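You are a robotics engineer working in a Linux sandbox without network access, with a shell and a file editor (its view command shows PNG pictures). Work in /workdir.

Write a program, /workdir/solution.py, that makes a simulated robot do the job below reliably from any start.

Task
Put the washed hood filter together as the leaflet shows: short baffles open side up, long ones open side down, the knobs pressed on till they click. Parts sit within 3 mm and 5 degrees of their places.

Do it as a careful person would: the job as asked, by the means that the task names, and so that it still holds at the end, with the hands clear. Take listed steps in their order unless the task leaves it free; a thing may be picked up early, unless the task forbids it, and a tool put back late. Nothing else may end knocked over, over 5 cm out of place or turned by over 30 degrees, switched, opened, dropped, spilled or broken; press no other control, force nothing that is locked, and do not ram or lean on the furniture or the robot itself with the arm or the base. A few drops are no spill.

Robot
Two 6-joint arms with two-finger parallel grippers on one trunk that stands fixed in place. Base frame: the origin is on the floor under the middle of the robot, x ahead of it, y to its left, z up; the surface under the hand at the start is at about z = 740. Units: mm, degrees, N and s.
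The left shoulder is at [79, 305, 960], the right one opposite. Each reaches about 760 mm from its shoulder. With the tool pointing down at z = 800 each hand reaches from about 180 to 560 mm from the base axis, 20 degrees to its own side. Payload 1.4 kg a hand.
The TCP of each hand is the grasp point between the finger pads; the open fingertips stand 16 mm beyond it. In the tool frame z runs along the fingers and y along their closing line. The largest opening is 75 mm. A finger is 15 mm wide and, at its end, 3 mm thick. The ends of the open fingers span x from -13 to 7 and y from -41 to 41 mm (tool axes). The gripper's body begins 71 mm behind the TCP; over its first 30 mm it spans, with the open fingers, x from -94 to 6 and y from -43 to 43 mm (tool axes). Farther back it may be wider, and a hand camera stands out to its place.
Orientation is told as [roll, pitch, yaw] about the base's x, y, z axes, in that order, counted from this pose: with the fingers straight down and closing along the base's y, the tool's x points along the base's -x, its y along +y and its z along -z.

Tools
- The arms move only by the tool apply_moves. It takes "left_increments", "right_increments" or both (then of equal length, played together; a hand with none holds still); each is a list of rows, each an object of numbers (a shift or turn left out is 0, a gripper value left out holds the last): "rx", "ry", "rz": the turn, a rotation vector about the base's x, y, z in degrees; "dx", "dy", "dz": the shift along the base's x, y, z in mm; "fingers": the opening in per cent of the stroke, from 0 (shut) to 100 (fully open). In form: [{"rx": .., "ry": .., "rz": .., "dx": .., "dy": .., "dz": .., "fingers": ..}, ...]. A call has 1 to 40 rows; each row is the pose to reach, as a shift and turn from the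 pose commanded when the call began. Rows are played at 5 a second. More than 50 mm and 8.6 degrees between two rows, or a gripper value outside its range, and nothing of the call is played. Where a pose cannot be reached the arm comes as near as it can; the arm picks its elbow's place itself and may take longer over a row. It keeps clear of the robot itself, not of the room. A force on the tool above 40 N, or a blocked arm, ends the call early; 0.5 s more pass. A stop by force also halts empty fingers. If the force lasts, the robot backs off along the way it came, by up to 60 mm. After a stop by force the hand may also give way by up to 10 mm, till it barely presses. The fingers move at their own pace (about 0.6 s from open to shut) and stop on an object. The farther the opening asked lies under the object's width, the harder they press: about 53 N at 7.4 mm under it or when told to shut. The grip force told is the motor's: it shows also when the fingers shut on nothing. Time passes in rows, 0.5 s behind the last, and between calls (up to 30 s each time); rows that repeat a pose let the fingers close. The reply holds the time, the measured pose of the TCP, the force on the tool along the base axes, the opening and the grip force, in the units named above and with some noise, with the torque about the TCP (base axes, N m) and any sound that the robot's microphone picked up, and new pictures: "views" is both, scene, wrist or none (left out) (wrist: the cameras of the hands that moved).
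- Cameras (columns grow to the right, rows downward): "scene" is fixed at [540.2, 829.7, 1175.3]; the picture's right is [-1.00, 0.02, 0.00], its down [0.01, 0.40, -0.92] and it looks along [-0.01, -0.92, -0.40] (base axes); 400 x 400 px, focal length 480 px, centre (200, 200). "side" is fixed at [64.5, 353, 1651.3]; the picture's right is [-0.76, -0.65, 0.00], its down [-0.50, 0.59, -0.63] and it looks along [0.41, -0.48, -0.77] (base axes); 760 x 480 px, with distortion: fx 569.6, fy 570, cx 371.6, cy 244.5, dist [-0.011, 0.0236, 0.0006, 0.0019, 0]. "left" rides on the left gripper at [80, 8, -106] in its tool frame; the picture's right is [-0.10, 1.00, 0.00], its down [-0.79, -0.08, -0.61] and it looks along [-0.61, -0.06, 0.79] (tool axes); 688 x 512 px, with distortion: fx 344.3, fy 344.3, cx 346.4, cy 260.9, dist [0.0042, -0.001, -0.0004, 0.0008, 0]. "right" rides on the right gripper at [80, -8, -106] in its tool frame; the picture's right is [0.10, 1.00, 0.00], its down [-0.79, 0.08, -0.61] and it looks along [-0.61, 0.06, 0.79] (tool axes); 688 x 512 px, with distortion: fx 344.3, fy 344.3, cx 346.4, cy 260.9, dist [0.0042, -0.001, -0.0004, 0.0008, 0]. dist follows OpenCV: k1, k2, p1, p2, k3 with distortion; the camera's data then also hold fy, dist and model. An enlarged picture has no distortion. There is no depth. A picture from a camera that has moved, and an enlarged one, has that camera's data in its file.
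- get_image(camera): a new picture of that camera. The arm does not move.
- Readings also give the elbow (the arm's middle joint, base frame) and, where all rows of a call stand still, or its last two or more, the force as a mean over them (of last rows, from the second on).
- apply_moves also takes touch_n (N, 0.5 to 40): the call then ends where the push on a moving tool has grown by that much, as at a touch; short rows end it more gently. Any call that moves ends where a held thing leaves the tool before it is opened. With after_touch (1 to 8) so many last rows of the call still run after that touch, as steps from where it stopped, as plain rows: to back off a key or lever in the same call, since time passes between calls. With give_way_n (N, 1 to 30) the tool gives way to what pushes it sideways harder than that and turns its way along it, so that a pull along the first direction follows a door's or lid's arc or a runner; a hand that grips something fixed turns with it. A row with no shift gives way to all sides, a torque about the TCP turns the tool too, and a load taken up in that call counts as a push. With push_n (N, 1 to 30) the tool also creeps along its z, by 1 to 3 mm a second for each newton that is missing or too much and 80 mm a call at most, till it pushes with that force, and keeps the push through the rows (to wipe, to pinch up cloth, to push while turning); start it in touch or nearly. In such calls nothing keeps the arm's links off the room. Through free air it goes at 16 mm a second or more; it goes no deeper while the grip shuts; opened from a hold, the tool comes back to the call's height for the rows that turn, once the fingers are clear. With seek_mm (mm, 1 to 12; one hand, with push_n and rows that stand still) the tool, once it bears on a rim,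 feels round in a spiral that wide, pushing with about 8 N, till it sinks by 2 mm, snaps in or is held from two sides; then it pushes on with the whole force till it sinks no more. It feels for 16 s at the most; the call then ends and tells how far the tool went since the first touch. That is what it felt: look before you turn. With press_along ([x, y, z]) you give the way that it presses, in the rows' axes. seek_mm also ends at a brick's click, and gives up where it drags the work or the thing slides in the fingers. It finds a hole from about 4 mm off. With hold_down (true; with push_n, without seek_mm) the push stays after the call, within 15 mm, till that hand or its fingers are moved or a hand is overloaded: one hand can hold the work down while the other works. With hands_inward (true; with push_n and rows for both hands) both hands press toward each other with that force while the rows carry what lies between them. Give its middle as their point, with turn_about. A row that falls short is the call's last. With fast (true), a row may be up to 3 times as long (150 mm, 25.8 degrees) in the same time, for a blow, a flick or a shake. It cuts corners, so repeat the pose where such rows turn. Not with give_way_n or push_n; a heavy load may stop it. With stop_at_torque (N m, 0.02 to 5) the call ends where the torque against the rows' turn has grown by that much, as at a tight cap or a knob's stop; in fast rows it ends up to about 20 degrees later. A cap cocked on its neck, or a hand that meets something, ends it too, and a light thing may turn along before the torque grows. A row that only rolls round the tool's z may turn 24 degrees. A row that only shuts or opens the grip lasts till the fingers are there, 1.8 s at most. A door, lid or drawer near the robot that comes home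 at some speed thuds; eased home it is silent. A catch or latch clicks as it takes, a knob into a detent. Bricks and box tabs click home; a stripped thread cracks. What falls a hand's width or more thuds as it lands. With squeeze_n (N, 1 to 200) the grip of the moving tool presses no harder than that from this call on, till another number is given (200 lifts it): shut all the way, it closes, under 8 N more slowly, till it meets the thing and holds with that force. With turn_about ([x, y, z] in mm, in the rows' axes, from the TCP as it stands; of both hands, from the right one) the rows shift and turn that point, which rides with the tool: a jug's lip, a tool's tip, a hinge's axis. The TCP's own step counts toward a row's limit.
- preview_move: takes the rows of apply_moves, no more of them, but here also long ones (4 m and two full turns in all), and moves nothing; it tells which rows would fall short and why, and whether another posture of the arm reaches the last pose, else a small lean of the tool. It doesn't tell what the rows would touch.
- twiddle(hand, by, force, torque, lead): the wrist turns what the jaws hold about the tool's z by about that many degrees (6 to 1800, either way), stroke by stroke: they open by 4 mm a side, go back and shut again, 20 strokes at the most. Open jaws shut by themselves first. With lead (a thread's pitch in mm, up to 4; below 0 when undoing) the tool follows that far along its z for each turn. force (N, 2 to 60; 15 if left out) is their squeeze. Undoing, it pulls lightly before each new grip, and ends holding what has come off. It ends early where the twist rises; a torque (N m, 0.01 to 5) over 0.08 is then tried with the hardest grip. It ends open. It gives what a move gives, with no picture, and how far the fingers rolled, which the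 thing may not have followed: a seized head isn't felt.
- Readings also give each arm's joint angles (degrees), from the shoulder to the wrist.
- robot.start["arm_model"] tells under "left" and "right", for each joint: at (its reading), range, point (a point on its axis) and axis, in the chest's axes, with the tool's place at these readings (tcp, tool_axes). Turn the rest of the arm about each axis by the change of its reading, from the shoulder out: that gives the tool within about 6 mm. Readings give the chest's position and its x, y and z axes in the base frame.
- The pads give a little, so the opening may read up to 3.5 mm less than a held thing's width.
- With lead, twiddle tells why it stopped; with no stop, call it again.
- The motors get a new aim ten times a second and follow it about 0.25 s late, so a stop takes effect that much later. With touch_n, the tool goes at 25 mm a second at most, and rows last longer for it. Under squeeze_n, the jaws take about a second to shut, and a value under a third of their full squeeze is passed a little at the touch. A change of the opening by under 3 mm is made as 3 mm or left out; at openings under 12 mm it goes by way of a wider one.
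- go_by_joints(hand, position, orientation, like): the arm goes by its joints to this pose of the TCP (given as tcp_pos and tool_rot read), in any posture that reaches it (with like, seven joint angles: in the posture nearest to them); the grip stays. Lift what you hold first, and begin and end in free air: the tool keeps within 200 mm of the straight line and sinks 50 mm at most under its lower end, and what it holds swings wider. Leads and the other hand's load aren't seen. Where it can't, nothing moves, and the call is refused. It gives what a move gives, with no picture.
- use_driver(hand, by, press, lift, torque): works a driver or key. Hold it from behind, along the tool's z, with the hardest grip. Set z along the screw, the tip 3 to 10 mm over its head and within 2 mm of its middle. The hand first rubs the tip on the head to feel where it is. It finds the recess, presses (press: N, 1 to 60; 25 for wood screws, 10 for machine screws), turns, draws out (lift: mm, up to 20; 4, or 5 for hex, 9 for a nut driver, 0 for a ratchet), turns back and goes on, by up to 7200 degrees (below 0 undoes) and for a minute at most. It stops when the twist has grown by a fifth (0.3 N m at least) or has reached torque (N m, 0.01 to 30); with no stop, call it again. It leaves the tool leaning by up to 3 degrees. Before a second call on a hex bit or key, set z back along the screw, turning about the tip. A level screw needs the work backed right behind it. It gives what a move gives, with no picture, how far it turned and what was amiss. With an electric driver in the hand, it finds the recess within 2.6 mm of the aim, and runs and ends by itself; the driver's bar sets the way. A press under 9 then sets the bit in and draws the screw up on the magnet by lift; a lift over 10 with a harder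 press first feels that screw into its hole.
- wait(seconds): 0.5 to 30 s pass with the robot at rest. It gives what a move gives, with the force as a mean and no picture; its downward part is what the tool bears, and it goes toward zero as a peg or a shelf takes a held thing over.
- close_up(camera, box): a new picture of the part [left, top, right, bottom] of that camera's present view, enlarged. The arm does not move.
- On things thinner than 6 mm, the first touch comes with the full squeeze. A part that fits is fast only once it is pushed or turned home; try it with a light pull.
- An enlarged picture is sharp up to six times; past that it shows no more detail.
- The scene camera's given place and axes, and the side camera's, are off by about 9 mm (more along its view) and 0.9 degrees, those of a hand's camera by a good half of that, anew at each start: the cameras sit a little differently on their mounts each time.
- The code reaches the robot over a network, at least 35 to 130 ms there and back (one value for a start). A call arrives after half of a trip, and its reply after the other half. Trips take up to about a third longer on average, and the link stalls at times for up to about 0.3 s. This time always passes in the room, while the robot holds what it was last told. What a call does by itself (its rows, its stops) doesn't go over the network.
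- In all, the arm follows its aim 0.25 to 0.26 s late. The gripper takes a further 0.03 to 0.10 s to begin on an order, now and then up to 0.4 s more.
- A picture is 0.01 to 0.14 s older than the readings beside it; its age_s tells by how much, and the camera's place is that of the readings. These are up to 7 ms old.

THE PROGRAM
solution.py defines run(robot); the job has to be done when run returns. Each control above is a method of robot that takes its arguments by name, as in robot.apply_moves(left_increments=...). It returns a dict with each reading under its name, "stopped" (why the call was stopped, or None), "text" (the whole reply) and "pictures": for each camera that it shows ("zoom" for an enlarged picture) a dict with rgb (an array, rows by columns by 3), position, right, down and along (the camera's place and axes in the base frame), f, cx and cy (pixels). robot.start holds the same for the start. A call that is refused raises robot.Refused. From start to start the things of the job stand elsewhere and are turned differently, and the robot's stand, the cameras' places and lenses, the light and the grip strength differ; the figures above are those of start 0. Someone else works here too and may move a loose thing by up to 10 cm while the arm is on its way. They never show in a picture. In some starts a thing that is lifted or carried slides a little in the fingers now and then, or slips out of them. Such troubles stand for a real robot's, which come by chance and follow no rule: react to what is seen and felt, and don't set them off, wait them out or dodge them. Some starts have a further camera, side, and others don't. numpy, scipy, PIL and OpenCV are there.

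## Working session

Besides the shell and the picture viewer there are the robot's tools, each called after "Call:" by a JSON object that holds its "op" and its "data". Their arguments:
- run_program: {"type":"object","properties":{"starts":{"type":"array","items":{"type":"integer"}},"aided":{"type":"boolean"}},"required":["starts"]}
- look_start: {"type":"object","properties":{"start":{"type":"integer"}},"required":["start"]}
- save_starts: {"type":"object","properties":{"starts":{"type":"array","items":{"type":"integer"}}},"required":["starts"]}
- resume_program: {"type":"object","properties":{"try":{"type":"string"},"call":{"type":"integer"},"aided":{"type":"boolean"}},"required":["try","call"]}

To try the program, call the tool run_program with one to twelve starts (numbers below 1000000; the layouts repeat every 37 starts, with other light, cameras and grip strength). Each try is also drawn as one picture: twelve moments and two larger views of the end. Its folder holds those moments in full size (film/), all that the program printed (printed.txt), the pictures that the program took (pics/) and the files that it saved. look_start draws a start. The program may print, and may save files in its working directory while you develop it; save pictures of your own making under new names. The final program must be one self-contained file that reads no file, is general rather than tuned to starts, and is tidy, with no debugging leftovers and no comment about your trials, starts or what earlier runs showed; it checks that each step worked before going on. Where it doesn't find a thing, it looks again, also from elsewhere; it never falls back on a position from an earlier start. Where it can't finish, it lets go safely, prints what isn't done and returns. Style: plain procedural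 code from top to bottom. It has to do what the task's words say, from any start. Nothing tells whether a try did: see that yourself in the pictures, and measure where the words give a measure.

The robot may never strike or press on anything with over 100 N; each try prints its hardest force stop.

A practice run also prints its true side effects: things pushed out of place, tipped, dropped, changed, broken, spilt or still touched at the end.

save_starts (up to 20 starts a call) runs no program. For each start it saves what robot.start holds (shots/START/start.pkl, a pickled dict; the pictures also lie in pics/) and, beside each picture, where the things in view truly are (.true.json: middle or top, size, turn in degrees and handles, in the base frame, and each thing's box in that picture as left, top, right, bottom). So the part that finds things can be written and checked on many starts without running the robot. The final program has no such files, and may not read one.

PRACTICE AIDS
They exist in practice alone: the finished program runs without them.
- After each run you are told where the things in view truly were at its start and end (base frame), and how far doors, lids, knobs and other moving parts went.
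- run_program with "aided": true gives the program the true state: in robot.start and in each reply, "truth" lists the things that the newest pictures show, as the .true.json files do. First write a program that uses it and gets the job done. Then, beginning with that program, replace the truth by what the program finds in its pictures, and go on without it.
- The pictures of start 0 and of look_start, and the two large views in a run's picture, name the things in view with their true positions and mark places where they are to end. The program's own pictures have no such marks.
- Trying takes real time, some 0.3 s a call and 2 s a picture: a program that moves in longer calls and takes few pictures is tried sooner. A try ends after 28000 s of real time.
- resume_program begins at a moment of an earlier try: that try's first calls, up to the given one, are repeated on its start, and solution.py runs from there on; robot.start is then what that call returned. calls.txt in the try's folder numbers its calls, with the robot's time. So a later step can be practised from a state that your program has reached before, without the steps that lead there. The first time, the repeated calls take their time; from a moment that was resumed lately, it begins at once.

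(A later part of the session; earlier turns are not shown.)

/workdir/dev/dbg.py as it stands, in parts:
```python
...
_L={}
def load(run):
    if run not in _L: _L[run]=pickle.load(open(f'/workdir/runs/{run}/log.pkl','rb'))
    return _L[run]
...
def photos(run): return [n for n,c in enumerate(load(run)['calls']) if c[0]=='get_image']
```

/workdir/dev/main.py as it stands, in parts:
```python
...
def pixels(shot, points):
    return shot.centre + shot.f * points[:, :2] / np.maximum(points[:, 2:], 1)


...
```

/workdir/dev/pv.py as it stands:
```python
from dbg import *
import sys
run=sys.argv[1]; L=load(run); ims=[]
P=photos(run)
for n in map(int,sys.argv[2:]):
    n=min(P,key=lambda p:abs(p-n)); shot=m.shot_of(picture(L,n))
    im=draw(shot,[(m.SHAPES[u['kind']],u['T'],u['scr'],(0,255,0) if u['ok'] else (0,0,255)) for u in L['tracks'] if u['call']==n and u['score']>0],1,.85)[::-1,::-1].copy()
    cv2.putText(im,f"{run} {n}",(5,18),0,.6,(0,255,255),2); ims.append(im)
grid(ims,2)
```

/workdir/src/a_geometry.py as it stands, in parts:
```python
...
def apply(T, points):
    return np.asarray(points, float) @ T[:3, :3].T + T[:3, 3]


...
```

Call:
{"op": "run_program", "data": {"starts": [83,120,76,84,87,89,91,93], "aided": true}}

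```text
start 83: the program ran to its end; ended at 668 s after 218 calls; force stops 0; side effects: none; picture: runs/031_start83/film.png
truly, at the start (base frame, mm): filter frame middle [564.0, 42.0, 763.0], turned -90.0 degrees; short baffle middle [485.0, 417.0, 750.0], turned -3.0 degrees; short baffle middle [548.0, 417.0, 750.0], turned -5.0 degrees; short baffle middle [611.0, 408.0, 750.0], turned -3.0 degrees; short baffle middle [674.0, 408.0, 750.0], turned -5.0 degrees; short baffle middle [737.0, 400.0, 750.0], turned -3.0 degrees; long baffle middle [461.0, -301.0, 750.0], turned -13.0 degrees; long baffle middle [524.0, -310.0, 750.0], turned -11.0 degrees; long baffle middle [585.0, -327.0, 750.0], turned -13.0 degrees; long baffle middle [647.0, -335.0, 750.0], turned -11.0 degrees; clamp bar middle [350.0, 74.0, 762.0], turned -91.0 degrees; clamp bar middle [398.0, 73.0, 762.0], turned -91.0 degrees; black snap knob middle [417.0, -207.0, 754.0], turned -102.0 degrees; black snap knob middle [406.0, -260.0, 754.0], turned -102.0 degrees; black snap knob middle [395.0, -313.0, 754.0], turned -102.0 degrees; black snap knob middle [384.0, -365.0, 754.0], turned -102.0 degrees
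truly, at the end (base frame, mm): filter frame middle [564.0, 42.0, 763.0], turned -90.0 degrees; short baffle middle [564.0, -62.0, 754.0], turned -90.0 degrees; short baffle middle [564.0, -10.0, 754.0], turned -89.0 degrees; short baffle middle [564.0, 42.0, 754.0], turned -90.0 degrees; short baffle middle [674.0, 408.0, 750.0], turned -5.0 degrees; short baffle middle [737.0, 400.0, 750.0], turned -3.0 degrees; long baffle middle [461.0, -301.0, 750.0], turned -13.0 degrees; long baffle middle [524.0, -310.0, 750.0], turned -11.0 degrees; long baffle middle [585.0, -327.0, 750.0], turned -13.0 degrees; long baffle middle [647.0, -335.0, 750.0], turned -11.0 degrees; clamp bar middle [350.0, 74.0, 762.0], turned -91.0 degrees; clamp bar middle [398.0, 73.0, 762.0], turned -91.0 degrees; black snap knob middle [417.0, -207.0, 754.0], turned -102.0 degrees; black snap knob middle [406.0, -260.0, 754.0], turned -102.0 degrees; black snap knob middle [395.0, -313.0, 754.0], turned -102.0 degrees; black snap knob middle [384.0, -365.0, 754.0], turned -102.0 degrees
Stopped because a short baffle could not be brought to its place. Not in place: short baffle, short baffle, long baffle, long baffle, long baffle, long baffle, clamp bar, clamp bar, knob, knob, knob, knob.
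res +++- calls 218 real 1238 in calls 714 cpu 400

start 120: the program ran to its end; ended at 910 s after 516 calls; force stops 0; side effects: none; picture: runs/031_start120/film.png
truly, at the start (base frame, mm): filter frame middle [564.0, 42.0, 763.0], turned -90.0 degrees; short baffle middle [485.0, 417.0, 750.0], turned -3.0 degrees; short baffle middle [548.0, 417.0, 750.0], turned -5.0 degrees; short baffle middle [611.0, 408.0, 750.0], turned -3.0 degrees; short baffle middle [674.0, 408.0, 750.0], turned -5.0 degrees; short baffle middle [737.0, 400.0, 750.0], turned -3.0 degrees; long baffle middle [461.0, -301.0, 750.0], turned -13.0 degrees; long baffle middle [524.0, -310.0, 750.0], turned -11.0 degrees; long baffle middle [585.0, -327.0, 750.0], turned -13.0 degrees; long baffle middle [647.0, -335.0, 750.0], turned -11.0 degrees; clamp bar middle [350.0, 74.0, 762.0], turned -91.0 degrees; clamp bar middle [398.0, 73.0, 762.0], turned -91.0 degrees; black snap knob middle [417.0, -207.0, 754.0], turned -102.0 degrees; black snap knob middle [406.0, -260.0, 754.0], turned -102.0 degrees; black snap knob middle [395.0, -313.0, 754.0], turned -102.0 degrees; black snap knob middle [384.0, -365.0, 754.0], turned -102.0 degrees
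truly, at the end (base frame, mm): filter frame middle [565.0, 42.0, 763.0], turned -90.0 degrees; short baffle middle [565.0, -61.0, 754.0], turned -89.0 degrees; short baffle middle [565.0, -9.0, 754.0], turned -90.0 degrees; short baffle middle [564.0, 43.0, 754.0], turned -90.0 degrees; short baffle middle [565.0, 94.0, 754.0], turned -90.0 degrees; short baffle middle [564.0, 147.0, 754.0], turned -89.0 degrees; long baffle middle [563.0, 121.0, 760.0], turned -89.0 degrees; long baffle middle [564.0, 68.0, 760.0], turned -89.0 degrees; long baffle middle [564.0, 16.0, 760.0], turned -89.0 degrees; long baffle middle [565.0, -36.0, 760.0], turned -90.0 degrees; clamp bar middle [653.0, 42.0, 785.0], turned -90.0 degrees; clamp bar middle [476.0, 42.0, 785.0], turned -90.0 degrees; black snap knob middle [477.0, -90.0, 784.0], turned -87.0 degrees; black snap knob middle [654.0, -89.0, 784.0], turned -26.0 degrees; black snap knob middle [475.0, 174.0, 784.0], turned 10.0 degrees; black snap knob middle [652.0, 175.0, 784.0], turned -10.0 degrees
The filter is assembled.
res +++++++++++++++ calls 516 real 1463 in calls 1068 cpu 284

start 76: the program ran to its end; ended at 748 s after 478 calls; force stops 0; side effects: none; picture: runs/031_start76/film.png
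truly, at the start (base frame, mm): filter frame middle [538.0, 91.0, 763.0], turned -91.0 degrees; short baffle middle [341.0, 449.0, 750.0], turned 4.0 degrees; short baffle middle [403.0, 456.0, 750.0], turned 2.0 degrees; short baffle middle [466.0, 454.0, 750.0], turned 4.0 degrees; short baffle middle [529.0, 461.0, 750.0], turned 2.0 degrees; short baffle middle [592.0, 460.0, 750.0], turned 4.0 degrees; long baffle middle [453.0, -269.0, 750.0], turned -3.0 degrees; long baffle middle [516.0, -267.0, 750.0], turned -1.0 degrees; long baffle middle [579.0, -274.0, 750.0], turned -3.0 degrees; long baffle middle [642.0, -272.0, 750.0], turned -1.0 degrees; clamp bar middle [308.0, 133.0, 762.0], turned -89.0 degrees; clamp bar middle [356.0, 134.0, 762.0], turned -89.0 degrees; black snap knob middle [393.0, -183.0, 754.0], turned -92.0 degrees; black snap knob middle [391.0, -237.0, 754.0], turned -92.0 degrees; black snap knob middle [389.0, -291.0, 754.0], turned -92.0 degrees; black snap knob middle [387.0, -345.0, 754.0], turned -92.0 degrees
truly, at the end (base frame, mm): filter frame middle [538.0, 91.0, 763.0], turned -91.0 degrees; short baffle middle [536.0, -14.0, 754.0], turned -91.0 degrees; short baffle middle [537.0, 39.0, 754.0], turned -91.0 degrees; short baffle middle [539.0, 91.0, 754.0], turned -91.0 degrees; short baffle middle [540.0, 142.0, 754.0], turned -91.0 degrees; short baffle middle [542.0, 194.0, 754.0], turned -91.0 degrees; long baffle middle [540.0, 169.0, 760.0], turned -91.0 degrees; long baffle middle [538.0, 116.0, 760.0], turned -91.0 degrees; long baffle middle [538.0, 64.0, 760.0], turned -91.0 degrees; long baffle middle [536.0, 13.0, 760.0], turned -91.0 degrees; clamp bar middle [627.0, 89.0, 785.0], turned -92.0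 degrees; clamp bar middle [449.0, 93.0, 785.0], turned -91.0 degrees; black snap knob middle [447.0, -39.0, 784.0], turned -78.0 degrees; black snap knob middle [624.0, -43.0, 784.0], turned -123.0 degrees; black snap knob middle [453.0, 225.0, 784.0], turned 26.0 degrees; black snap knob middle [630.0, 220.0, 784.0], turned -18.0 degrees
The filter is assembled.
res +++++++++++++++ calls 478 real 1342 in calls 1127 cpu 144

start 84: the program ran to its end; ended at 602 s after 412 calls; force stops 0; side effects: none; picture: runs/031_start84/film.png
truly, at the start (base frame, mm): filter frame middle [548.0, 40.0, 763.0], turned -91.0 degrees; short baffle middle [378.0, 388.0, 750.0], turned 1.0 degrees; short baffle middle [441.0, 392.0, 750.0], turned -1.0 degrees; short baffle middle [504.0, 388.0, 750.0], turned 1.0 degrees; short baffle middle [567.0, 392.0, 750.0], turned -1.0 degrees; short baffle middle [630.0, 388.0, 750.0], turned 1.0 degrees; long baffle middle [381.0, -295.0, 750.0], turned 0.0 degrees; long baffle middle [444.0, -290.0, 750.0], turned 2.0 degrees; long baffle middle [507.0, -293.0, 750.0], turned 0.0 degrees; long baffle middle [570.0, -288.0, 750.0], turned 2.0 degrees; clamp bar middle [299.0, 59.0, 762.0], turned -94.0 degrees; clamp bar middle [347.0, 55.0, 762.0], turned -94.0 degrees; black snap knob middle [316.0, -213.0, 754.0], turned -89.0 degrees; black snap knob middle [317.0, -267.0, 754.0], turned -89.0 degrees; black snap knob middle [318.0, -321.0, 754.0], turned -89.0 degrees; black snap knob middle [319.0, -375.0, 754.0], turned -89.0 degrees
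truly, at the end (base frame, mm): filter frame middle [548.0, 40.0, 763.0], turned -91.0 degrees; short baffle middle [545.0, -65.0, 754.0], turned -91.0 degrees; short baffle middle [546.0, -13.0, 754.0], turned -91.0 degrees; short baffle middle [549.0, 39.0, 754.0], turned -91.0 degrees; short baffle middle [549.0, 92.0, 754.0], turned -91.0 degrees; short baffle middle [550.0, 143.0, 754.0], turned -91.0 degrees; long baffle middle [549.0, 118.0, 760.0], turned 89.0 degrees; long baffle middle [549.0, 66.0, 760.0], turned 89.0 degrees; long baffle middle [548.0, 14.0, 760.0], turned 89.0 degrees; long baffle middle [546.0, -39.0, 760.0], turned 89.0 degrees; clamp bar middle [637.0, 38.0, 785.0], turned -91.0 degrees; clamp bar middle [459.0, 41.0, 785.0], turned -91.0 degrees; black snap knob middle [639.0, 170.0, 784.0], turned -46.0 degrees; black snap knob middle [462.0, 174.0, 784.0], turned -46.0 degrees; black snap knob middle [633.0, -94.0, 784.0], turned 0.0 degrees; black snap knob middle [456.0, -90.0, 784.0], turned -2.0 degrees
The filter is assembled.
res +++++++++++++++ calls 412 real 1168 in calls 994 cpu 108

start 87: the program ran to its end; ended at 684 s after 435 calls; force stops 0; side effects: none; picture: runs/031_start87/film.png
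truly, at the start (base frame, mm): filter frame middle [526.0, 11.0, 763.0], turned -86.0 degrees; short baffle middle [349.0, 328.0, 750.0], turned 10.0 degrees; short baffle middle [411.0, 342.0, 750.0], turned 8.0 degrees; short baffle middle [473.0, 348.0, 750.0], turned 10.0 degrees; short baffle middle [535.0, 362.0, 750.0], turned 8.0 degrees; short baffle middle [598.0, 368.0, 750.0], turned 10.0 degrees; long baffle middle [396.0, -365.0, 750.0], turned -9.0 degrees; long baffle middle [459.0, -370.0, 750.0], turned -7.0 degrees; long baffle middle [521.0, -383.0, 750.0], turned -9.0 degrees; long baffle middle [584.0, -388.0, 750.0], turned -7.0 degrees; clamp bar middle [307.0, 10.0, 762.0], turned -91.0 degrees; clamp bar middle [355.0, 9.0, 762.0], turned -91.0 degrees; black snap knob middle [345.0, -274.0, 754.0], turned -98.0 degrees; black snap knob middle [338.0, -328.0, 754.0], turned -98.0 degrees; black snap knob middle [330.0, -381.0, 754.0], turned -98.0 degrees; black snap knob middle [323.0, -435.0, 754.0], turned -98.0 degrees
truly, at the end (base frame, mm): filter frame middle [526.0, 11.0, 763.0], turned -86.0 degrees; short baffle middle [534.0, -93.0, 754.0], turned 94.0 degrees; short baffle middle [531.0, -42.0, 754.0], turned 94.0 degrees; short baffle middle [526.0, 11.0, 754.0], turned 95.0 degrees; short baffle middle [523.0, 62.0, 754.0], turned -85.0 degrees; short baffle middle [517.0, 114.0, 754.0], turned 95.0 degrees; long baffle middle [519.0, 89.0, 760.0], turned 95.0 degrees; long baffle middle [524.0, 37.0, 760.0], turned 95.0 degrees; long baffle middle [527.0, -15.0, 760.0], turned 95.0 degrees; long baffle middle [531.0, -67.0, 760.0], turned 94.0 degrees; clamp bar middle [614.0, 18.0, 785.0], turned -86.0 degrees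; clamp bar middle [438.0, 3.0, 785.0], turned -86.0 degrees; black snap knob middle [448.0, -128.0, 784.0], turned -34.0 degrees; black snap knob middle [624.0, -114.0, 784.0], turned -4.0 degrees; black snap knob middle [428.0, 136.0, 784.0], turned 25.0 degrees; black snap knob middle [604.0, 149.0, 784.0], turned -2.0 degrees
The filter is assembled.
res +++++++++++++++ calls 435 real 1249 in calls 1032 cpu 141

start 89: the program ran to its end; ended at 636 s after 461 calls; force stops 0; side effects: none; picture: runs/031_start89/film.png
truly, at the start (base frame, mm): filter frame middle [524.0, 114.0, 763.0], turned -88.0 degrees; short baffle middle [335.0, 435.0, 750.0], turned 5.0 degrees; short baffle middle [397.0, 443.0, 750.0], turned 3.0 degrees; short baffle middle [461.0, 443.0, 750.0], turned 5.0 degrees; short baffle middle [523.0, 451.0, 750.0], turned 3.0 degrees; short baffle middle [586.0, 452.0, 750.0], turned 5.0 degrees; long baffle middle [387.0, -265.0, 750.0], turned 9.0 degrees; long baffle middle [448.0, -250.0, 750.0], turned 11.0 degrees; long baffle middle [511.0, -242.0, 750.0], turned 9.0 degrees; long baffle middle [572.0, -227.0, 750.0], turned 11.0 degrees; clamp bar middle [297.0, 115.0, 762.0], turned -90.0 degrees; clamp bar middle [345.0, 115.0, 762.0], turned -90.0 degrees; black snap knob middle [310.0, -194.0, 754.0], turned -80.0 degrees; black snap knob middle [320.0, -247.0, 754.0], turned -80.0 degrees; black snap knob middle [329.0, -301.0, 754.0], turned -80.0 degrees; black snap knob middle [339.0, -354.0, 754.0], turned -80.0 degrees
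truly, at the end (base frame, mm): filter frame middle [525.0, 114.0, 763.0], turned -88.0 degrees; short baffle middle [529.0, 10.0, 754.0], turned -88.0 degrees; short baffle middle [526.0, 62.0, 754.0], turned -88.0 degrees; short baffle middle [525.0, 114.0, 754.0], turned -88.0 degrees; short baffle middle [523.0, 166.0, 754.0], turned -88.0 degrees; short baffle middle [521.0, 218.0, 754.0], turned 92.0 degrees; long baffle middle [522.0, 192.0, 760.0], turned 92.0 degrees; long baffle middle [524.0, 140.0, 760.0], turned 92.0 degrees; long baffle middle [525.0, 88.0, 760.0], turned 92.0 degrees; long baffle middle [527.0, 36.0, 760.0], turned 92.0 degrees; clamp bar middle [614.0, 117.0, 785.0], turned -88.0 degrees; clamp bar middle [436.0, 111.0, 785.0], turned -88.0 degrees; black snap knob middle [609.0, 248.0, 784.0], turned -33.0 degrees; black snap knob middle [432.0, 243.0, 784.0], turned -63.0 degrees; black snap knob middle [618.0, -15.0, 784.0], turned 11.0 degrees; black snap knob middle [441.0, -21.0, 784.0], turned 12.0 degrees
The filter is assembled.
res +++++++++++++++ calls 461 real 1216 in calls 1068 cpu 92

start 91: the program ran to its end; ended at 645 s after 390 calls; force stops 0; side effects: none; picture: runs/031_start91/film.png
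truly, at the start (base frame, mm): filter frame middle [526.0, 146.0, 763.0], turned -89.0 degrees; short baffle middle [335.0, 474.0, 750.0], turned 10.0 degrees; short baffle middle [396.0, 487.0, 750.0], turned 8.0 degrees; short baffle middle [459.0, 493.0, 750.0], turned 10.0 degrees; short baffle middle [521.0, 507.0, 750.0], turned 8.0 degrees; short baffle middle [584.0, 512.0, 750.0], turned 10.0 degrees; long baffle middle [410.0, -203.0, 750.0], turned -3.0 degrees; long baffle middle [473.0, -201.0, 750.0], turned -1.0 degrees; long baffle middle [536.0, -206.0, 750.0], turned -3.0 degrees; long baffle middle [599.0, -204.0, 750.0], turned -1.0 degrees; clamp bar middle [294.0, 144.0, 762.0], turned -92.0 degrees; clamp bar middle [342.0, 142.0, 762.0], turned -92.0 degrees; black snap knob middle [349.0, -118.0, 754.0], turned -92.0 degrees; black snap knob middle [348.0, -172.0, 754.0], turned -92.0 degrees; black snap knob middle [347.0, -226.0, 754.0], turned -92.0 degrees; black snap knob middle [345.0, -280.0, 754.0], turned -92.0 degrees
truly, at the end (base frame, mm): filter frame middle [527.0, 146.0, 763.0], turned -89.0 degrees; short baffle middle [527.0, 43.0, 754.0], turned -89.0 degrees; short baffle middle [528.0, 94.0, 754.0], turned -89.0 degrees; short baffle middle [527.0, 146.0, 754.0], turned -89.0 degrees; short baffle middle [526.0, 199.0, 754.0], turned -89.0 degrees; short baffle middle [524.0, 250.0, 754.0], turned -89.0 degrees; long baffle middle [525.0, 225.0, 760.0], turned 91.0 degrees; long baffle middle [527.0, 172.0, 760.0], turned 91.0 degrees; long baffle middle [527.0, 121.0, 760.0], turned -89.0 degrees; long baffle middle [527.0, 68.0, 760.0], turned -89.0 degrees; clamp bar middle [615.0, 149.0, 785.0], turned -89.0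 degrees; clamp bar middle [438.0, 145.0, 785.0], turned -89.0 degrees; black snap knob middle [440.0, 13.0, 784.0], turned -76.0 degrees; black snap knob middle [617.0, 16.0, 784.0], turned -61.0 degrees; black snap knob middle [436.0, 277.0, 784.0], turned -76.0 degrees; black snap knob middle [613.0, 280.0, 784.0], turned -60.0 degrees
The filter is assembled.
res +++++++++++++++ calls 390 real 1204 in calls 993 cpu 134

start 93: the program ran to its end; ended at 778 s after 438 calls; force stops 0; side effects: none; picture: runs/031_start93/film.png
truly, at the start (base frame, mm): filter frame middle [562.0, 0.0, 763.0], turned -90.0 degrees; short baffle middle [440.0, 368.0, 750.0], turned -3.0 degrees; short baffle middle [503.0, 368.0, 750.0], turned -5.0 degrees; short baffle middle [565.0, 359.0, 750.0], turned -3.0 degrees; short baffle middle [628.0, 358.0, 750.0], turned -5.0 degrees; short baffle middle [691.0, 350.0, 750.0], turned -3.0 degrees; long baffle middle [440.0, -364.0, 750.0], turned -7.0 degrees; long baffle middle [503.0, -367.0, 750.0], turned -5.0 degrees; long baffle middle [565.0, -378.0, 750.0], turned -7.0 degrees; long baffle middle [628.0, -380.0, 750.0], turned -5.0 degrees; clamp bar middle [352.0, 4.0, 762.0], turned -89.0 degrees; clamp bar middle [400.0, 5.0, 762.0], turned -89.0 degrees; black snap knob middle [386.0, -275.0, 754.0], turned -96.0 degrees; black snap knob middle [380.0, -329.0, 754.0], turned -96.0 degrees; black snap knob middle [374.0, -383.0, 754.0], turned -96.0 degrees; black snap knob middle [369.0, -436.0, 754.0], turned -96.0 degrees
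truly, at the end (base frame, mm): filter frame middle [562.0, 0.0, 763.0], turned -90.0 degrees; short baffle middle [562.0, -104.0, 754.0], turned -90.0 degrees; short baffle middle [562.0, -52.0, 754.0], turned -90.0 degrees; short baffle middle [562.0, 0.0, 754.0], turned -90.0 degrees; short baffle middle [563.0, 51.0, 754.0], turned -90.0 degrees; short baffle middle [563.0, 104.0, 754.0], turned -90.0 degrees; long baffle middle [563.0, 79.0, 760.0], turned 90.0 degrees; long baffle middle [563.0, 26.0, 760.0], turned 90.0 degrees; long baffle middle [562.0, -26.0, 760.0], turned 90.0 degrees; long baffle middle [562.0, -78.0, 760.0], turned 90.0 degrees; clamp bar middle [651.0, 0.0, 785.0], turned -90.0 degrees; clamp bar middle [474.0, 0.0, 785.0], turned -90.0 degrees; black snap knob middle [474.0, -132.0, 784.0], turned -67.0 degrees; black snap knob middle [651.0, -132.0, 784.0], turned -127.0 degrees; black snap knob middle [474.0, 132.0, 784.0], turned -100.0 degrees; black snap knob middle [651.0, 132.0, 784.0], turned -20.0 degrees
The filter is assembled.
res +++++++++++++++ calls 438 real 1312 in calls 1008 cpu 208
```

```bash
cd /workdir/runs; sed -n '/SURVEY/p' 031_start83/trace.txt; awk '$1>95' 031_start83/trace.txt | grep -vE "settle|TRIM" | cut -c1-160 | head -70; grep -E "pressed False|picked False|lined False|lowered False|SEARCH [^f]|STOP|TEXT [^h]|drag|REVIEW.*False" 031_start{120,76,84,87,89,91,93}/trace.txt | cut -c1-170
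```

```text
  26 SURVEY 0 f[567.  36.] s[615. 402.] s[740. 392.] s[678. 401.] s[491. 412.] s[554. 411.] l[ 460. -306.] l[ 522. -316.] l[ 582. -333.] l[ 645. -343.] b[401.  69.] b[353.  71.] k[ 393. -317.] k[ 381. -370.] k[ 405. -264.] k[ 416. -211.]
  98      #76 l frame0 ok 0.52 [ 0.7 -0.2  1.6 -0.1 -0.2  0.1]
  98      #77 l short1 ok 0.85 [-2.6 -0.3  3.1 -5.4 -1.1  0.3]
  98   put [ 0.2 -0.3  5.7 -4.3 -0.5  0.2] lost=False holder=frame
  98 FILL short [ 0.  52.1  3.5] t=213
  98  drag left short3 at [677.1 402.2 744. ] by [-99.6   9.4  -0. ] price 6.1
 100      #79 l short3 ok 0.43 [ 0.8 -2.4 -1.1 -0.7  0.2 -0.1]
 102      #81 l short3 NO 0.33 [ 0.8 -0.5  0.8  1.5  0.1 -0.3]
 102  SEARCH short3 near [678.5 402.5 743.9]
 104      #82 l frame0 ok 0.50 [-1.7 -0.8  0.  -0.1  0.1 -0.3]
 106      #83 l frame0 ok 0.52 [-0.5 -0.3  0.8 -0.   0.2 -0. ]
 106   FOUND True [678.1 402.2 743.7  -1.6  -1.6  84.7]
 106  drag left short3 at [678.1 402.2 743.7] by [-99.5   9.3  -0. ] price 5.9
 108      #85 l short3 ok 0.64 [ 2.4 -0.8 -0.1  1.2  0.1  0.3]
 110      #87 l short3 NO 0.24 [ 0.3 -0.8  0.1 -0.1  0.1 -0.2]
 110  SEARCH short3 near [679.  403.9 743.7]
 112      #88 l frame0 ok 0.51 [-0.   1.8  0.4 -0.1  0.  -0.1]
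 114      #89 l frame0 ok 0.51 [-1.3 -0.5  0.7 -0.   0.2 -0.2]
 114   FOUND True [679.2 401.5 743.    2.2  -1.2 -94.8]
 114  drag left short3 at [679.2 401.5 743. ] by [-99.6   8.4  -0. ] price 5.9
 116      #91 l short3 ok 0.60 [-2.3 -0.4  0.4 -1.3 -0.9 -0.4]
 118      #93 l short3 NO 0.27 [ 0.1  0.8  0.4  0.2  0.  -0. ]
 118  SEARCH short3 near [679.2 403.2 743.4]
 120      #94 l frame0 ok 0.51 [-0.4 -0.3  0.2 -0.2 -0.  -0.2]
 122      #95 l frame0 ok 0.53 [-0.3  0.3  0.6 -0.   0.1 -0.1]
 122   FOUND True [679.5 401.  743.2  -1.   -2.3  85.2]
 122  drag left short3 at [679.5 401.  743.2] by [-99.6   8.4  -0. ] price 6.0
 124      #97 l short3 ok 0.64 [ 2.2  0.7  0.6  1.2  0.8 -0.2]
 126      #99 l short3 NO 0.24 [-0.  -1.1  0.2 -0.2  0.4 -0.8]
 126  SEARCH short3 near [679.2 402.6 743.7]
 128      #100 l frame0 ok 0.52 [-0.8 -0.2  1.2 -0.1  0.  -0.3]
 130      #101 l frame0 ok 0.53 [ 0.2  1.2 -0.3 -0.   0.2  0. ]
 130   FOUND True [679.5 400.8 743.   -1.2  -2.2  85.2]
 130  drag left short3 at [679.5 400.8 743. ] by [-99.6   8.4  -0. ] price 5.9
 132      #103 l short3 ok 0.62 [ 1.5  0.3  0.4  1.2  0.8 -0.5]
 136      #105 l short3 NO 0.27 [ 0.8 -0.7  1.8  1.3 -0.1 -0.1]
 136  SEARCH short3 near [679.4 401.9 743.3]
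 138      #106 l frame0 ok 0.51 [-0.9  0.3 -0.3 -0.   0.2 -0.2]
 140      #107 l frame0 ok 0.51 [ 0.1 -0.   1.3 -0.   0.   0. ]
 140   FOUND True [679.5 400.3 743.   -1.   -2.3  85.4]
 140  drag left short3 at [679.5 400.3 743. ] by [-99.6   8.   -0. ] price 6.0
 142      #109 l short3 ok 0.63 [ 1.1  0.1  0.6  1.   0.8 -0.4]
 146      #111 l short3 NO 0.25 [ 1.   0.1 -0.2 -0.   0.2 -0.3]
 146  SEARCH short3 near [679.5 401.2 743.5]
 148      #112 l frame0 ok 0.50 [-0.6  0.1 -0.3 -0.   0.1 -0.2]
 150      #113 l frame0 ok 0.53 [ 0.1 -0.1 -0.  -0.   0.2  0. ]
 150   FOUND True [679.5 400.  743.    2.5  -1.1 -94.6]
 150  drag left short3 at [679.5 400.  743. ] by [-99.6   8.1  -0. ] price 6.0
 152      #115 l short3 ok 0.64 [-1.3 -0.1  0.2 -1.2 -1.  -0.7]
 155      #117 l short3 NO 0.27 [-0.2  0.5  2.  -0.7  0.5  0.3]
 155  SEARCH short3 near [679.5 401.  743.2]
 157      #118 l frame0 ok 0.52 [-0.1  0.8  0.3 -0.1  0.  -0.1]
 159      #119 l frame0 ok 0.51 [-0.5 -0.7 -0.4  0.   0.1 -0.1]
 159   FOUND True [679.3 400.1 743.2   2.1  -1.2 -95. ]
 159  drag left short3 at [679.3 400.1 743.2] by [-99.6   8.7  -0. ] price 6.0
 161      #121 l short3 ok 0.62 [-2.1 -0.4  0.5 -0.9 -0.9 -0.4]
 163      #123 l short3 NO 0.26 [-0.3  0.2  0.3 -0.4  0.5  0.2]
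 163  SEARCH short3 near [679.2 401.7 743.7]
 165      #124 l frame0 ok 0.52 [ 0.3  0.6  0.5 -0.1  0.  -0.1]
 167      #125 l frame0 ok 0.51 [ 0.2  0.   0.6 -0.   0.  -0. ]
 167   FOUND True [679.2 400.  743.   -1.3  -2.4  85.4]
 167  drag left short3 at [679.2 400.  743. ] by [-99.6   8.1  -0. ] price 5.9
 169      #127 l short3 ok 0.61 [ 1.   0.2 -0.   1.2  0.8 -0.5]
 171      #129 l short3 NO 0.25 [-0.8 -0.1  0.7  0.9 -0.2  0.2]
 171  SEARCH short3 near [679.2 400.8 743. ]
 173      #130 l frame0 ok 0.53 [-1.1  0.4  0.5 -0.1  0.  -0.3]
 175      #131 l frame0 ok 0.53 [-0.2 -1.  -0.4 -0.   0.1  0. ]
 175   FOUND True [679.2 399.7 742.7   2.4  -1.3 -94.6]
 175  drag left short3 at [679.2 399.7 742.7] by [-99.6   8.1  -0. ] price 5.9
 177      #133 l short3 ok 0.64 [-1.3 -0.4  0.3 -1.2 -0.9 -0.5]
 179      #135 l short3 NO 0.23 [-1.7  0.8  0.5  0.  -0.5 -1.3]
031_start120/trace.txt:  69  drag left short3 at [611.9 408.8 744. ] by [-39.9   2.1  -0. ] price 4.9
031_start120/trace.txt:  79  SEARCH short3 near [569.3 412.  743.9]
031_start120/trace.txt: 103  drag left short1 at [673.8 408.4 743.9] by [-99.6   8.9  -0. ] price 6.1
031_start120/trace.txt: 115  SEARCH short1 near [572.2 417.6 744.2]
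031_start120/trace.txt: 140  drag left short2 at [735.9 400.  744.1] by [-169.7   10.4   -0. ] price 11.5
031_start120/trace.txt: 146  SEARCH short2 near [736.5 400.8 744. ]
031_start120/trace.txt: 150  drag left short2 at [737.7 398.8 742.3] by [-169.9    6.2   -0. ] price 11.5
031_start120/trace.txt: 155  SEARCH short2 near [737.6 399.6 746.1]
031_start120/trace.txt: 159  drag left short2 at [737.7 398.5 742.1] by [-169.9    6.8   -0. ] price 11.4
031_start120/trace.txt: 164  SEARCH short2 near [739.3 399.2 741.9]
031_start120/trace.txt: 168  drag left short2 at [736.7 398.3 743.5] by [-169.8    8.1   -0. ] price 10.5
031_start120/trace.txt: 182  SEARCH short2 near [565.4 408.1 744. ]
031_start120/trace.txt: 306  drag right long9 at [ 643.1 -336.7  744. ] by [-98.1  19.2  -0. ] price 6.3
031_start120/trace.txt: 319  SEARCH long9 near [ 544.9 -317.   744.3]
031_start120/trace.txt: 449   picked False w=42.6
031_start120/trace.txt: 449  SEARCH knob12 near [ 391.3 -312.6  743.9]
031_start76/trace.txt:  75    lowered False [ 9.4 -5.1 15. ] F=[-7.8, 4.4, -1.3]
031_start76/trace.txt: 120  drag left short4 at [581.2 457.6 744.1] by [-39.9  -2.5  -0. ] price 4.6
031_start76/trace.txt: 133  SEARCH short4 near [540.  453.4 744.1]
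031_start76/trace.txt: 241  drag right long9 at [ 629.6 -274.9  744. ] by [-100.     2.5   -0. ] price 6.4
031_start76/trace.txt: 253  SEARCH long9 near [ 529.8 -273.1  744.1]
031_start76/trace.txt: 459    pressed False [-7.7 -4.6 10.8] F=[-0.4, -1.4, -1.5]
031_start84/trace.txt: 106  drag left short3 at [636.7 387.1 744. ] by [-100.   -1.   -0.] price 5.9
031_start84/trace.txt: 119  SEARCH short3 near [533.6 387.  743.7]
031_start84/trace.txt: 168    lowered False [ 3.3 -0.7  8.4] F=[-1.6, -0.1, -1.9]
031_start87/trace.txt: 111  drag left short3 at [605.1 367.  744. ] by [-39.4  -6.8  -0. ] price 5.0
031_start87/trace.txt: 122  SEARCH short3 near [566.1 360.5 743.8]
031_start87/trace.txt: 198  drag right long9 at [ 585.4 -389.5  744. ] by [-39.6   5.4  -0. ] price 4.7
031_start87/trace.txt: 209  SEARCH long9 near [ 543.6 -384.7  744. ]
031_start87/trace.txt: 283    lowered False [ 7.7  2.9 10.9] F=[-0.2, 0.1, -2.1]
031_start87/trace.txt: 368    pressed False [-5.2 -2.3  9.6] F=[6.6, 6.9, -1.2]
031_start89/trace.txt:  56    lowered False [ 4.7 -1.3 23. ] F=[-7.0, 5.7, 2.5]
031_start89/trace.txt: 118    lowered False [14.4 -6.3 19.6] F=[6.2, -3.1, -1.4]
031_start89/trace.txt: 133    lowered False [10.3 -5.3 17. ] F=[-0.4, 1.1, -1.5]
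031_start89/trace.txt: 144    lowered False [12.5 -2.8 17.3] F=[-0.4, -0.4, 0.5]
031_start91/trace.txt: 101  drag left short3 at [576.5 520.7 744. ] by [-68.8 -13.1  -0. ] price 5.1
031_start91/trace.txt: 114  SEARCH short3 near [508.4 508.1 744.1]
031_start91/trace.txt: 202  drag right long9 at [ 602.7 -195.9  744. ] by [-70.   -0.2  -0. ] price 6.3
031_start91/trace.txt: 215  SEARCH long9 near [ 532.5 -196.8  744. ]
031_start93/trace.txt:  76   picked False w=21.8
031_start93/trace.txt:  76  SEARCH short4 near [555.9 358.2 744. ]
031_start93/trace.txt:  89    STOP stopped in row 11 (left hand): the held thing left the tool; the commanded pose is now the measured one
031_start93/trace.txt:  89  SEARCH short4 near [535.2 226.  801.3]
031_start93/trace.txt: 112  drag left short2 at [617.6 358.8 744.1] by [-39.8   3.7  -0. ] price 4.9
031_start93/trace.txt: 124  SEARCH short2 near [577.6 361.9 743.9]
031_start93/trace.txt: 150  drag left short1 at [678.8 349.7 744. ] by [-129.8    7.4   -0. ] price 6.9
031_start93/trace.txt: 162  SEARCH short1 near [550.5 356.1 743.8]
031_start93/trace.txt: 247  drag right long9 at [ 613.3 -381.1  744. ] by [-69.7   6.9  -0. ] price 5.6
031_start93/trace.txt: 259  SEARCH long9 near [ 539.3 -374.   744. ]
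```

```bash
cd /workdir/dev; python3 pv.py 031_start83 100 102 108 110; sed -n '/^  4[0-9] /,/^  6[5-9] /p' ../runs/031_start89/trace.txt | cut -c1-160 | head -40;  awk '$1>=100 && $1<=158' ../runs/031_start89/trace.txt | cut -c1-160
```

```text
  40     settle n=2 [ 1.   1.7 -0.9]
  41      #45 l frame0 ok 0.61 [0.5 1.7 0.4 0.2 0.  0.3]
  41      #46 l short1* NO 0.39 [ 8.9  0.6 -6.6 -0.7 -5.4  0.7]
  42      #47 l frame0 ok 0.61 [-0.1  0.1  0.2  0.1 -0.   0. ]
  42      #48 l short1* NO 0.39 [ 9.2  0.7 -6.  -0.8 -6.1  0.8]
  43      #49 l frame0 ok 0.61 [-0.1 -0.1  0.1  0.1  0.   0. ]
  43      #50 l short1* NO 0.39 [ 9.2  0.7 -6.2 -0.7 -6.   0.8]
  44      #51 l frame0 ok 0.61 [-0.1 -0.   0.1  0.1  0.   0. ]
  44      #52 l short1* ok 0.49 new
  44      #53 l short1* ok 0.49 [ 6.8 -0.6 11.2 -1.1  1.1 -0.7]
  46     settle n=2 [ 4.4 -3.5  1.5]
  47      #54 l frame0 ok 0.59 [-1.7 -2.7 -0.3  0.   0.1 -0.2]
  47      #55 l short1* ok 0.60 new
  47      #56 l short1* ok 0.60 [ 3.6 -0.3  3.4 -0.8  1.4 -0.1]
  48     TRIM left [ 0.   0.4 -0.4  1.8 -0.8 -0.1]
  49     TRIM left [-0.3  0.9 -0.3  1.8 -0.6 -0.1]
  49     settle n=2 [ 3.7 -1.4  3.2]
  49    lined True [ 3.7 -1.4  6.4 -0.5 -1.1  0.3] sd [0.9 0.6 1.1 0.8 0.8 0.5]
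  50     TRIM left [-0.3  1.3 -0.6  1.8 -1.   0. ]
  51     force [ 0  0 -4] at [492.1  21.6 769. ] off [ 7.7 -4.2  1.1] F=[5.1, -2.7, 3.7]
  52     force [ 0  0 -4] at [490.6  22.5 768. ] off [10.4 -6.  -0.9] F=[-2.2, 3.0, 4.4]
  53     force [ 0  0 -4] at [491.1  22.1 768. ] off [ 5.9 -3.2  0. ] F=[-6.9, 4.9, 6.5]
  54     force [ 0  0 -4] at [491.6  21.6 768.1] off [ 2.2 -0.9  0. ] F=[-8.0, 6.1, 7.3]
  55     force [ 0  0 -4] at [492.2  21.6 768.5] off [-0.6  1.2  0.4] F=[-5.1, 3.5, 7.3]
  56     force [0 0 0] at [492.4  22.4 770.7] off [0.2 0.8 2.2] F=[-7.0, 5.7, 2.5]
  56    lowered False [ 4.7 -1.3 23. ] F=[-7.0, 5.7, 2.5]
  58      #57 l frame0 ok 0.54 [ 0.2 -0.   0.8 -0.1 -0.  -0. ]
  58      #58 l short1* ok 0.64 new
  58      #59 l short1* ok 0.64 [ 10.5   0.  -10.9   0.6   0.4  -0.4]
  59     TRIM left [-0.3  0.7 -0.7  1.8 -0.8 -0. ]
  60     settle n=2 [-2.8  0.5 -2.1]
  61      #60 l frame0 ok 0.54 [ 0.1  0.3  1.  -0.  -0.2  0.1]
  61      #61 l short1* ok 0.68 new
  61      #62 l short1* ok 0.68 [ 6.3  0.6 -4.6  1.3 -1.5  0.2]
  63     settle n=2 [-1.7  0.4 -0.5]
  64      #63 l frame0 ok 0.56 [ 0.2  1.5 -0.3 -0.1 -0.   0.3]
  64      #64 l short1* ok 0.67 new
  64      #65 l short1* ok 0.67 [13.   0.4 -6.8 -0.5 -3.4  0.5]
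  66     settle n=2 [ 0.7 -1.   2.4]
 100      #85 l short3 ok 0.73 [-2.4 -1.2 -0.9  0.8  0.5  0.1]
 101     settle n=1 [-0.1  0.  -0. ]
 102      #87 l short3 ok 0.71 [-1.   0.4 -0.6  1.2  0.2 -0.1]
 103     settle n=1 [-0.7 -0.4  0.5]
 104   picked True w=0.8
 104  put_in short3 to [0.  0.  3.5]
 106      #88 l frame0 ok 0.58 [-1.5 -0.9 -0.1  0.1  0.1 -0.1]
 106      #89 l short3* ok 0.71 [-1.3  0.2  1.5 -2.8  0.2  0.1]
 108     settle n=2 [-0.4 -0.3 -0.3]
 109      #90 l frame0 ok 0.58 [ 0.   0.2  0.3 -0.  -0.  -0. ]
 109      #91 l short3* ok 0.80 [-1.3  0.1  0.1 -0.3  0.2 -0. ]
 110     settle n=1 [0.  0.4 0.4]
 111      #92 l frame0 ok 0.57 [ 0.6  1.3  0.2 -0.  -0.   0.1]
 111      #93 l short3* ok 0.79 [-0.7  0.   0.1 -0.1  0.1 -0. ]
 111    lined True [-0.8 -0.9  1.4 -0.1  0.  -0.2] sd [0.5 0.2 0.5 0.3 0.4 0.2]
 113     force [ 0  0 -4] at [493.4 120.5 782.5] off [ 8.3 -5.6  0.4] F=[2.4, -0.8, 2.4]
 114     force [ 0  0 -4] at [488.6 122.8 782.4] off [ 8.1 -5.2 -0.1] F=[3.0, -1.8, 1.2]
 115     force [ 0  0 -4] at [491.3 123.6 783.2] off [ 5.3 -2.2  0.9] F=[1.5, -1.1, 1.9]
 116     force [ 0  0 -4] at [495.5 121.2 782.7] off [ 4.8 -2.7 -0.5] F=[-5.0, 1.3, 2.9]
 117     force [ 0  0 -4] at [498.8 119.3 782.9] off [ 4.4 -3.   0.2] F=[-8.8, 3.7, 4.7]
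 118     force [0 0 0] at [503.2 118.3 787.4] off [ 4.4 -1.   4.4] F=[6.2, -3.1, -1.4]
 118    lowered False [14.4 -6.3 19.6] F=[6.2, -3.1, -1.4]
 120      #94 l frame0 ok 0.58 [-0.3 -1.2  0.6  0.  -0.1 -0.1]
 120      #95 l short3* ok 0.69 [-0.1  0.   0.1 -0.2 -0.2  0.1]
 122     settle n=2 [-1.6  0.7 -0.5]
 123      #96 l frame0 ok 0.58 [-0.3  0.2 -0.3  0.  -0.  -0.1]
 123      #97 l short3* ok 0.79 [-0.6  0.1  0.5 -0.1  0.1  0. ]
 125     settle n=2 [0.9 0.  1.4]
 126      #98 l frame0 ok 0.58 [ 0.1  0.5  0.2 -0.   0.   0.1]
 126      #99 l short3* ok 0.72 [ 0.6  0.2  0.3 -0.4 -0.2  0.2]
 126    lined True [ 1.  -0.4  2.8 -0.2 -0.   0.1] sd [0.5 0.2 0.5 0.3 0.4 0.2]
 128     force [ 0  0 -4] at [494.9 122.3 781.5] off [ 9.6 -4.2  0.3] F=[0.3, -0.2, 1.0]
 129     force [ 0  0 -4] at [490.7 123.8 780.6] off [10.1 -4.5 -0.9] F=[-4.7, 2.5, 1.9]
 130     force [ 0  0 -4] at [492.1 122.4 781.7] off [ 5.9 -3.7  1.1] F=[-0.4, 0.1, 3.2]
 131     force [ 0  0 -4] at [495.  121.8 782.3] off [ 4.1 -2.3  0.6] F=[-4.8, 2.7, 4.0]
 132     force [ 0  0 -4] at [498.1 120.7 782.6] off [ 3.6 -1.9  0.3] F=[-3.8, 1.5, 3.4]
 133     force [0 0 0] at [499.3 119.6 784.4] off [ 1.2 -1.1  1.8] F=[-0.4, 1.1, -1.5]
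 133    lowered False [10.3 -5.3 17. ] F=[-0.4, 1.1, -1.5]
 135      #100 l frame0 ok 0.58 [-0.3 -1.3 -0.  -0.1 -0.  -0.2]
 135      #101 l short3* ok 0.70 [ 0.3  0.   0.1 -0.3 -0.8  0.1]
 136     settle n=1 [ 0.1 -0.6  0.8]
 137      #102 l frame0 ok 0.58 [-0.6  0.2 -0.3  0.   0.1  0.1]
 137      #103 l short3* ok 0.74 [ 0.5  0.1  0.3 -0.3 -0.2  0.1]
 137    lined True [ 0.7 -0.7  3.6 -0.2 -0.1 -0. ] sd [0.5 0.2 0.6 0.4 0.5 0.2]
 139     force [ 0  0 -4] at [492.5 118.5 783. ] off [ 7.7 -4.3  0.8] F=[0.1, 0.6, 2.5]
 140     force [ 0  0 -4] at [488.9 119.9 783.2] off [ 8.7 -4.9  0.2] F=[3.0, -1.0, 2.2]
 141     force [ 0  0 -4] at [491.3 120.2 783.7] off [ 5.5 -2.2  0.5] F=[-4.0, 2.7, 2.9]
 142     force [ 0  0 -4] at [495.3 118.7 783.7] off [ 4.9 -1.8 -0. ] F=[-4.2, 1.4, 3.1]
 143     force [ 0  0 -4] at [499.2 117.6 783.6] off [ 5.2 -1.4 -0.1] F=[-5.3, 2.7, 3.5]
 144     force [0 0 0] at [501.  118.5 784.9] off [1.8 1.  1.3] F=[-0.4, -0.4, 0.5]
 144    lowered False [12.5 -2.8 17.3] F=[-0.4, -0.4, 0.5]
 146      #104 l frame0 ok 0.58 [0.7 0.8 0.1 0.  0.  0.2]
 146      #105 l short3* ok 0.78 [-0.7 -0.1 -0.2 -0.   0.1 -0.1]
 148     settle n=2 [ 1.1 -0.5  0.3]
 149      #106 l frame0 ok 0.58 [ 1.   0.9  0.6 -0.1 -0.1  0.1]
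 149      #107 l short3* ok 0.72 [ 0.6  0.1  0.5 -0.2 -0.4  0.1]
 150     settle n=1 [-0.1  0.1 -0.8]
 151      #108 l frame0 ok 0.58 [-0.6  0.5 -0.5  0.1  0.1  0. ]
 151      #109 l short3* ok 0.77 [-0.9  0.   0.1 -0.   0.2  0. ]
 151    lined True [-0.3 -0.3  1.3  0.   0.2 -0.2] sd [0.5 0.2 0.5 0.3 0.4 0.2]
 153     force [ 0  0 -3] at [487.3 123.4 771.3] off [-0.3 -0.9 -0.1] F=[1.2, -0.6, 2.7]
 154     force [0 0 0] at [487.5 123.7 773.4] off [0.2 0.3 2.1] F=[4.7, -2.0, -1.5]
 154    lowered True [-1.9  0.1  5.8] F=[4.7, -2.0, -1.5]
 157      #110 l frame0 ok 0.56 [-0.7 -1.9  0.3  0.   0.  -0.2]
 157      #111 l short3 ok 0.80 [-2.5  0.5  4.9 -0.4 -0.1  0.4]
 157   put [-0.7  0.3  6.7 -0.4 -0.2  0.4] lost=False holder=frame
 157 FILL short [ 0.  52.1  3.5] t=237
 157  pick left short4 at [515.3 448.3 744.1] up=1.00 g=[ 28.8 -16.2  21.3] z=[-3.4  0.  -9.4] price 0.7
```

View /workdir/dev/m.png

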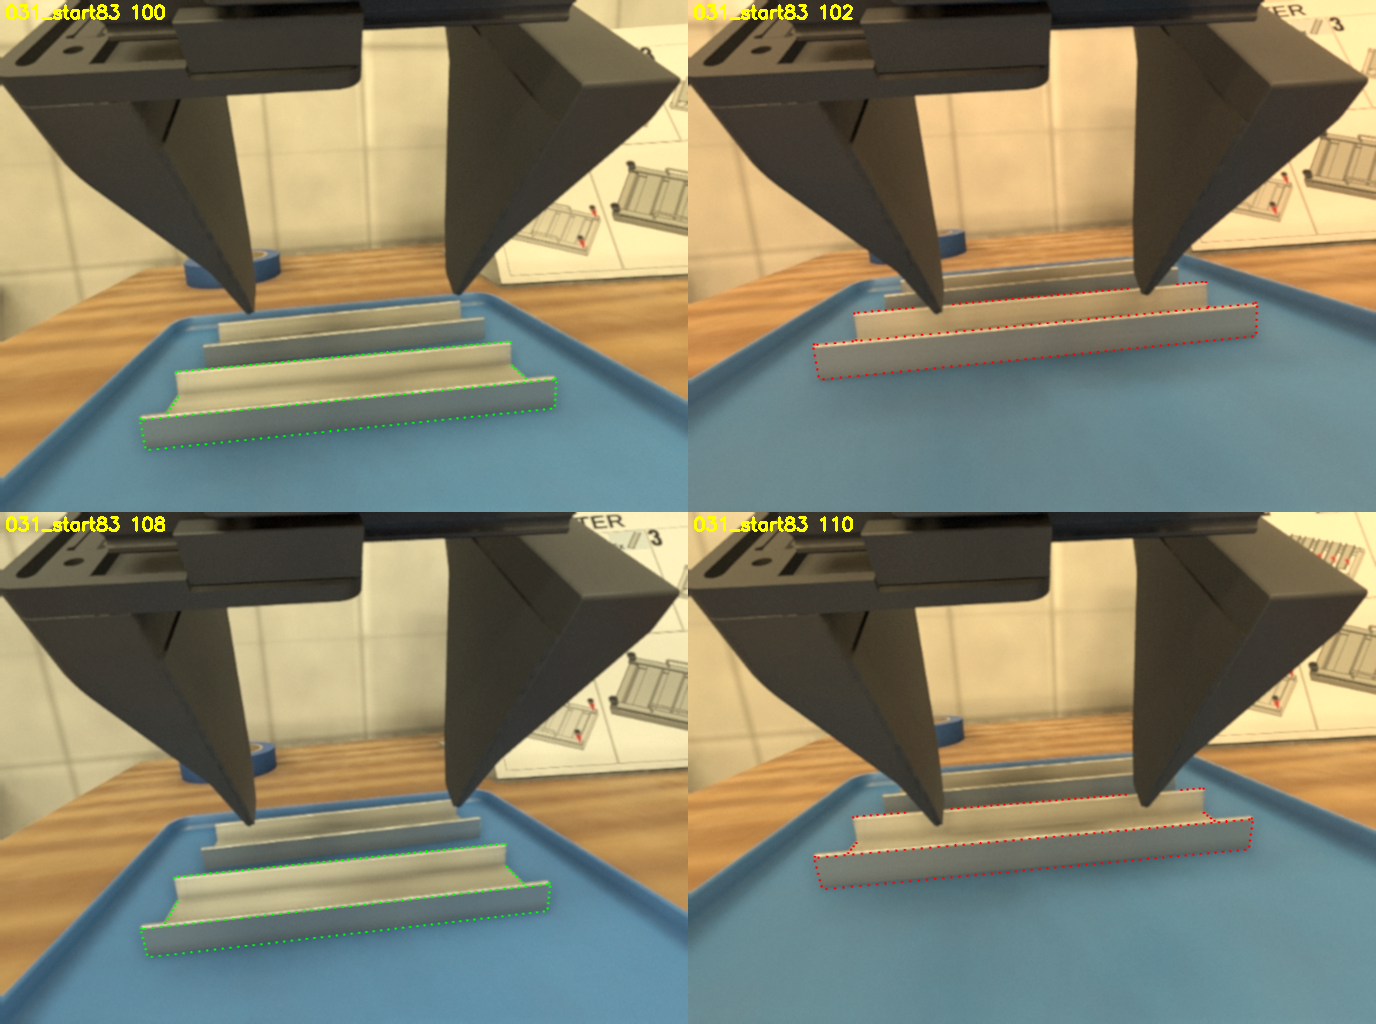

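```bash
cd /workdir/dev; cat > cc.py <<'X'
from dbg import *
import sys,dbg
for run in sys.argv[1:]:
    L=load(run)
    for h in m.HANDS:
        C=[];M=[]
        for n in [0]+photos(run):
            P=L['calls'][n][2]['pictures']
            if h not in P: continue
            rgb=cv2.imdecode(P[h]['rgb'],1).astype(float); c=np.median(rgb[476:510,220:450],axis=(0,1))+1; C.append(c)
            for u in L['tracks']:
                if u['call']==n and u['ok'] and u['kind']=='long' and u['hand']==h and not u['held']:
                    s=m.Record(centre=np.array([P[h]['cx'],P[h]['cy']]),f=P[h]['f']); q=m.pixels(s,m.apply(u['T'],[(x,0,12.8) for x in range(-80,81,8)])).astype(int); q=q[(q>0).all(1)&(q<(688,512)).all(1)]
                    if len(q)>10: M.append(np.median(rgb[q[:,1],q[:,0]],0))
        C=np.array(C); r=np.log(C[:,0]/C[:,2]); M=np.array(M).reshape(-1,3); rm=np.log(M[:,0]/M[:,2])
        print(run,h[0],'level',C.mean().round(),'R/B first %.2f survey %.2f pct'%(r[0],np.median(r[:7])),np.percentile(r,[0,5,25,50,75,95,100]),'metal',np.percentile(rm,[10,50,90]) if len(M) else '')
    dbg._L.clear()
X
python3 cc.py 031_start{83,120,76,84,87,89,91,93}
```

```text
031_start83 l level 28.0 R/B first 0.17 survey 0.29 pct [-0.45 -0.42 -0.22  0.22  0.33  0.39  0.53] metal 
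031_start83 r level 52.0 R/B first 0.25 survey 0.26 pct [0.24 0.24 0.25 0.26 0.27 0.31 0.33] metal [0.28 0.3  0.33]
031_start120 l level 36.0 R/B first 0.10 survey 0.16 pct [-0.54 -0.37  0.07  0.11  0.18  0.25  0.33] metal [0.14 0.14 0.14]
031_start120 r level 38.0 R/B first 0.03 survey 0.05 pct [-0.25 -0.11  0.03  0.05  0.1   0.14  0.16] metal [0.05 0.09 0.11]
031_start76 l level 38.0 R/B first 0.13 survey 0.16 pct [-0.13  0.09  0.14  0.16  0.19  0.24  0.28] metal [0.15 0.15 0.16]
031_start76 r level 47.0 R/B first 0.05 survey 0.07 pct [-0.03 -0.01  0.07  0.11  0.14  0.18  0.21] metal [0.06 0.1  0.12]
031_start84 l level 33.0 R/B first 0.04 survey 0.06 pct [-0.41 -0.12  0.03  0.04  0.07  0.13  0.18] metal [0.04 0.04 0.05]
031_start84 r level 58.0 R/B first -0.06 survey -0.02 pct [-0.06 -0.05 -0.04 -0.02  0.    0.03  0.06] metal [0.02 0.04 0.06]
031_start87 l level 43.0 R/B first 0.14 survey 0.18 pct [0.09 0.14 0.18 0.2  0.21 0.26 0.36] metal 
031_start87 r level 41.0 R/B first 0.14 survey 0.18 pct [0.1  0.14 0.16 0.2  0.22 0.26 0.29] metal [0.18 0.2  0.22]
031_start89 l level 45.0 R/B first 0.14 survey 0.14 pct [-0.1   0.08  0.11  0.13  0.16  0.21  0.26] metal [0.17 0.18 0.2 ]
031_start89 r level 51.0 R/B first 0.05 survey 0.06 pct [0.03 0.04 0.05 0.08 0.12 0.14 0.14] metal [0.1  0.12 0.15]
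031_start91 l level 39.0 R/B first 0.15 survey 0.17 pct [-0.18  0.08  0.15  0.17  0.21  0.28  0.32] metal [0.18 0.2  0.23]
031_start91 r level 42.0 R/B first 0.09 survey 0.12 pct [0.09 0.1  0.13 0.16 0.19 0.22 0.26] metal [0.1  0.15 0.16]
031_start93 l level 39.0 R/B first 0.16 survey 0.17 pct [0.03 0.15 0.17 0.19 0.24 0.3  0.32] metal 
031_start93 r level 39.0 R/B first 0.24 survey 0.25 pct [-0.03  0.07  0.22  0.25  0.29  0.36  0.41] metal [0.25 0.26 0.3 ]
```

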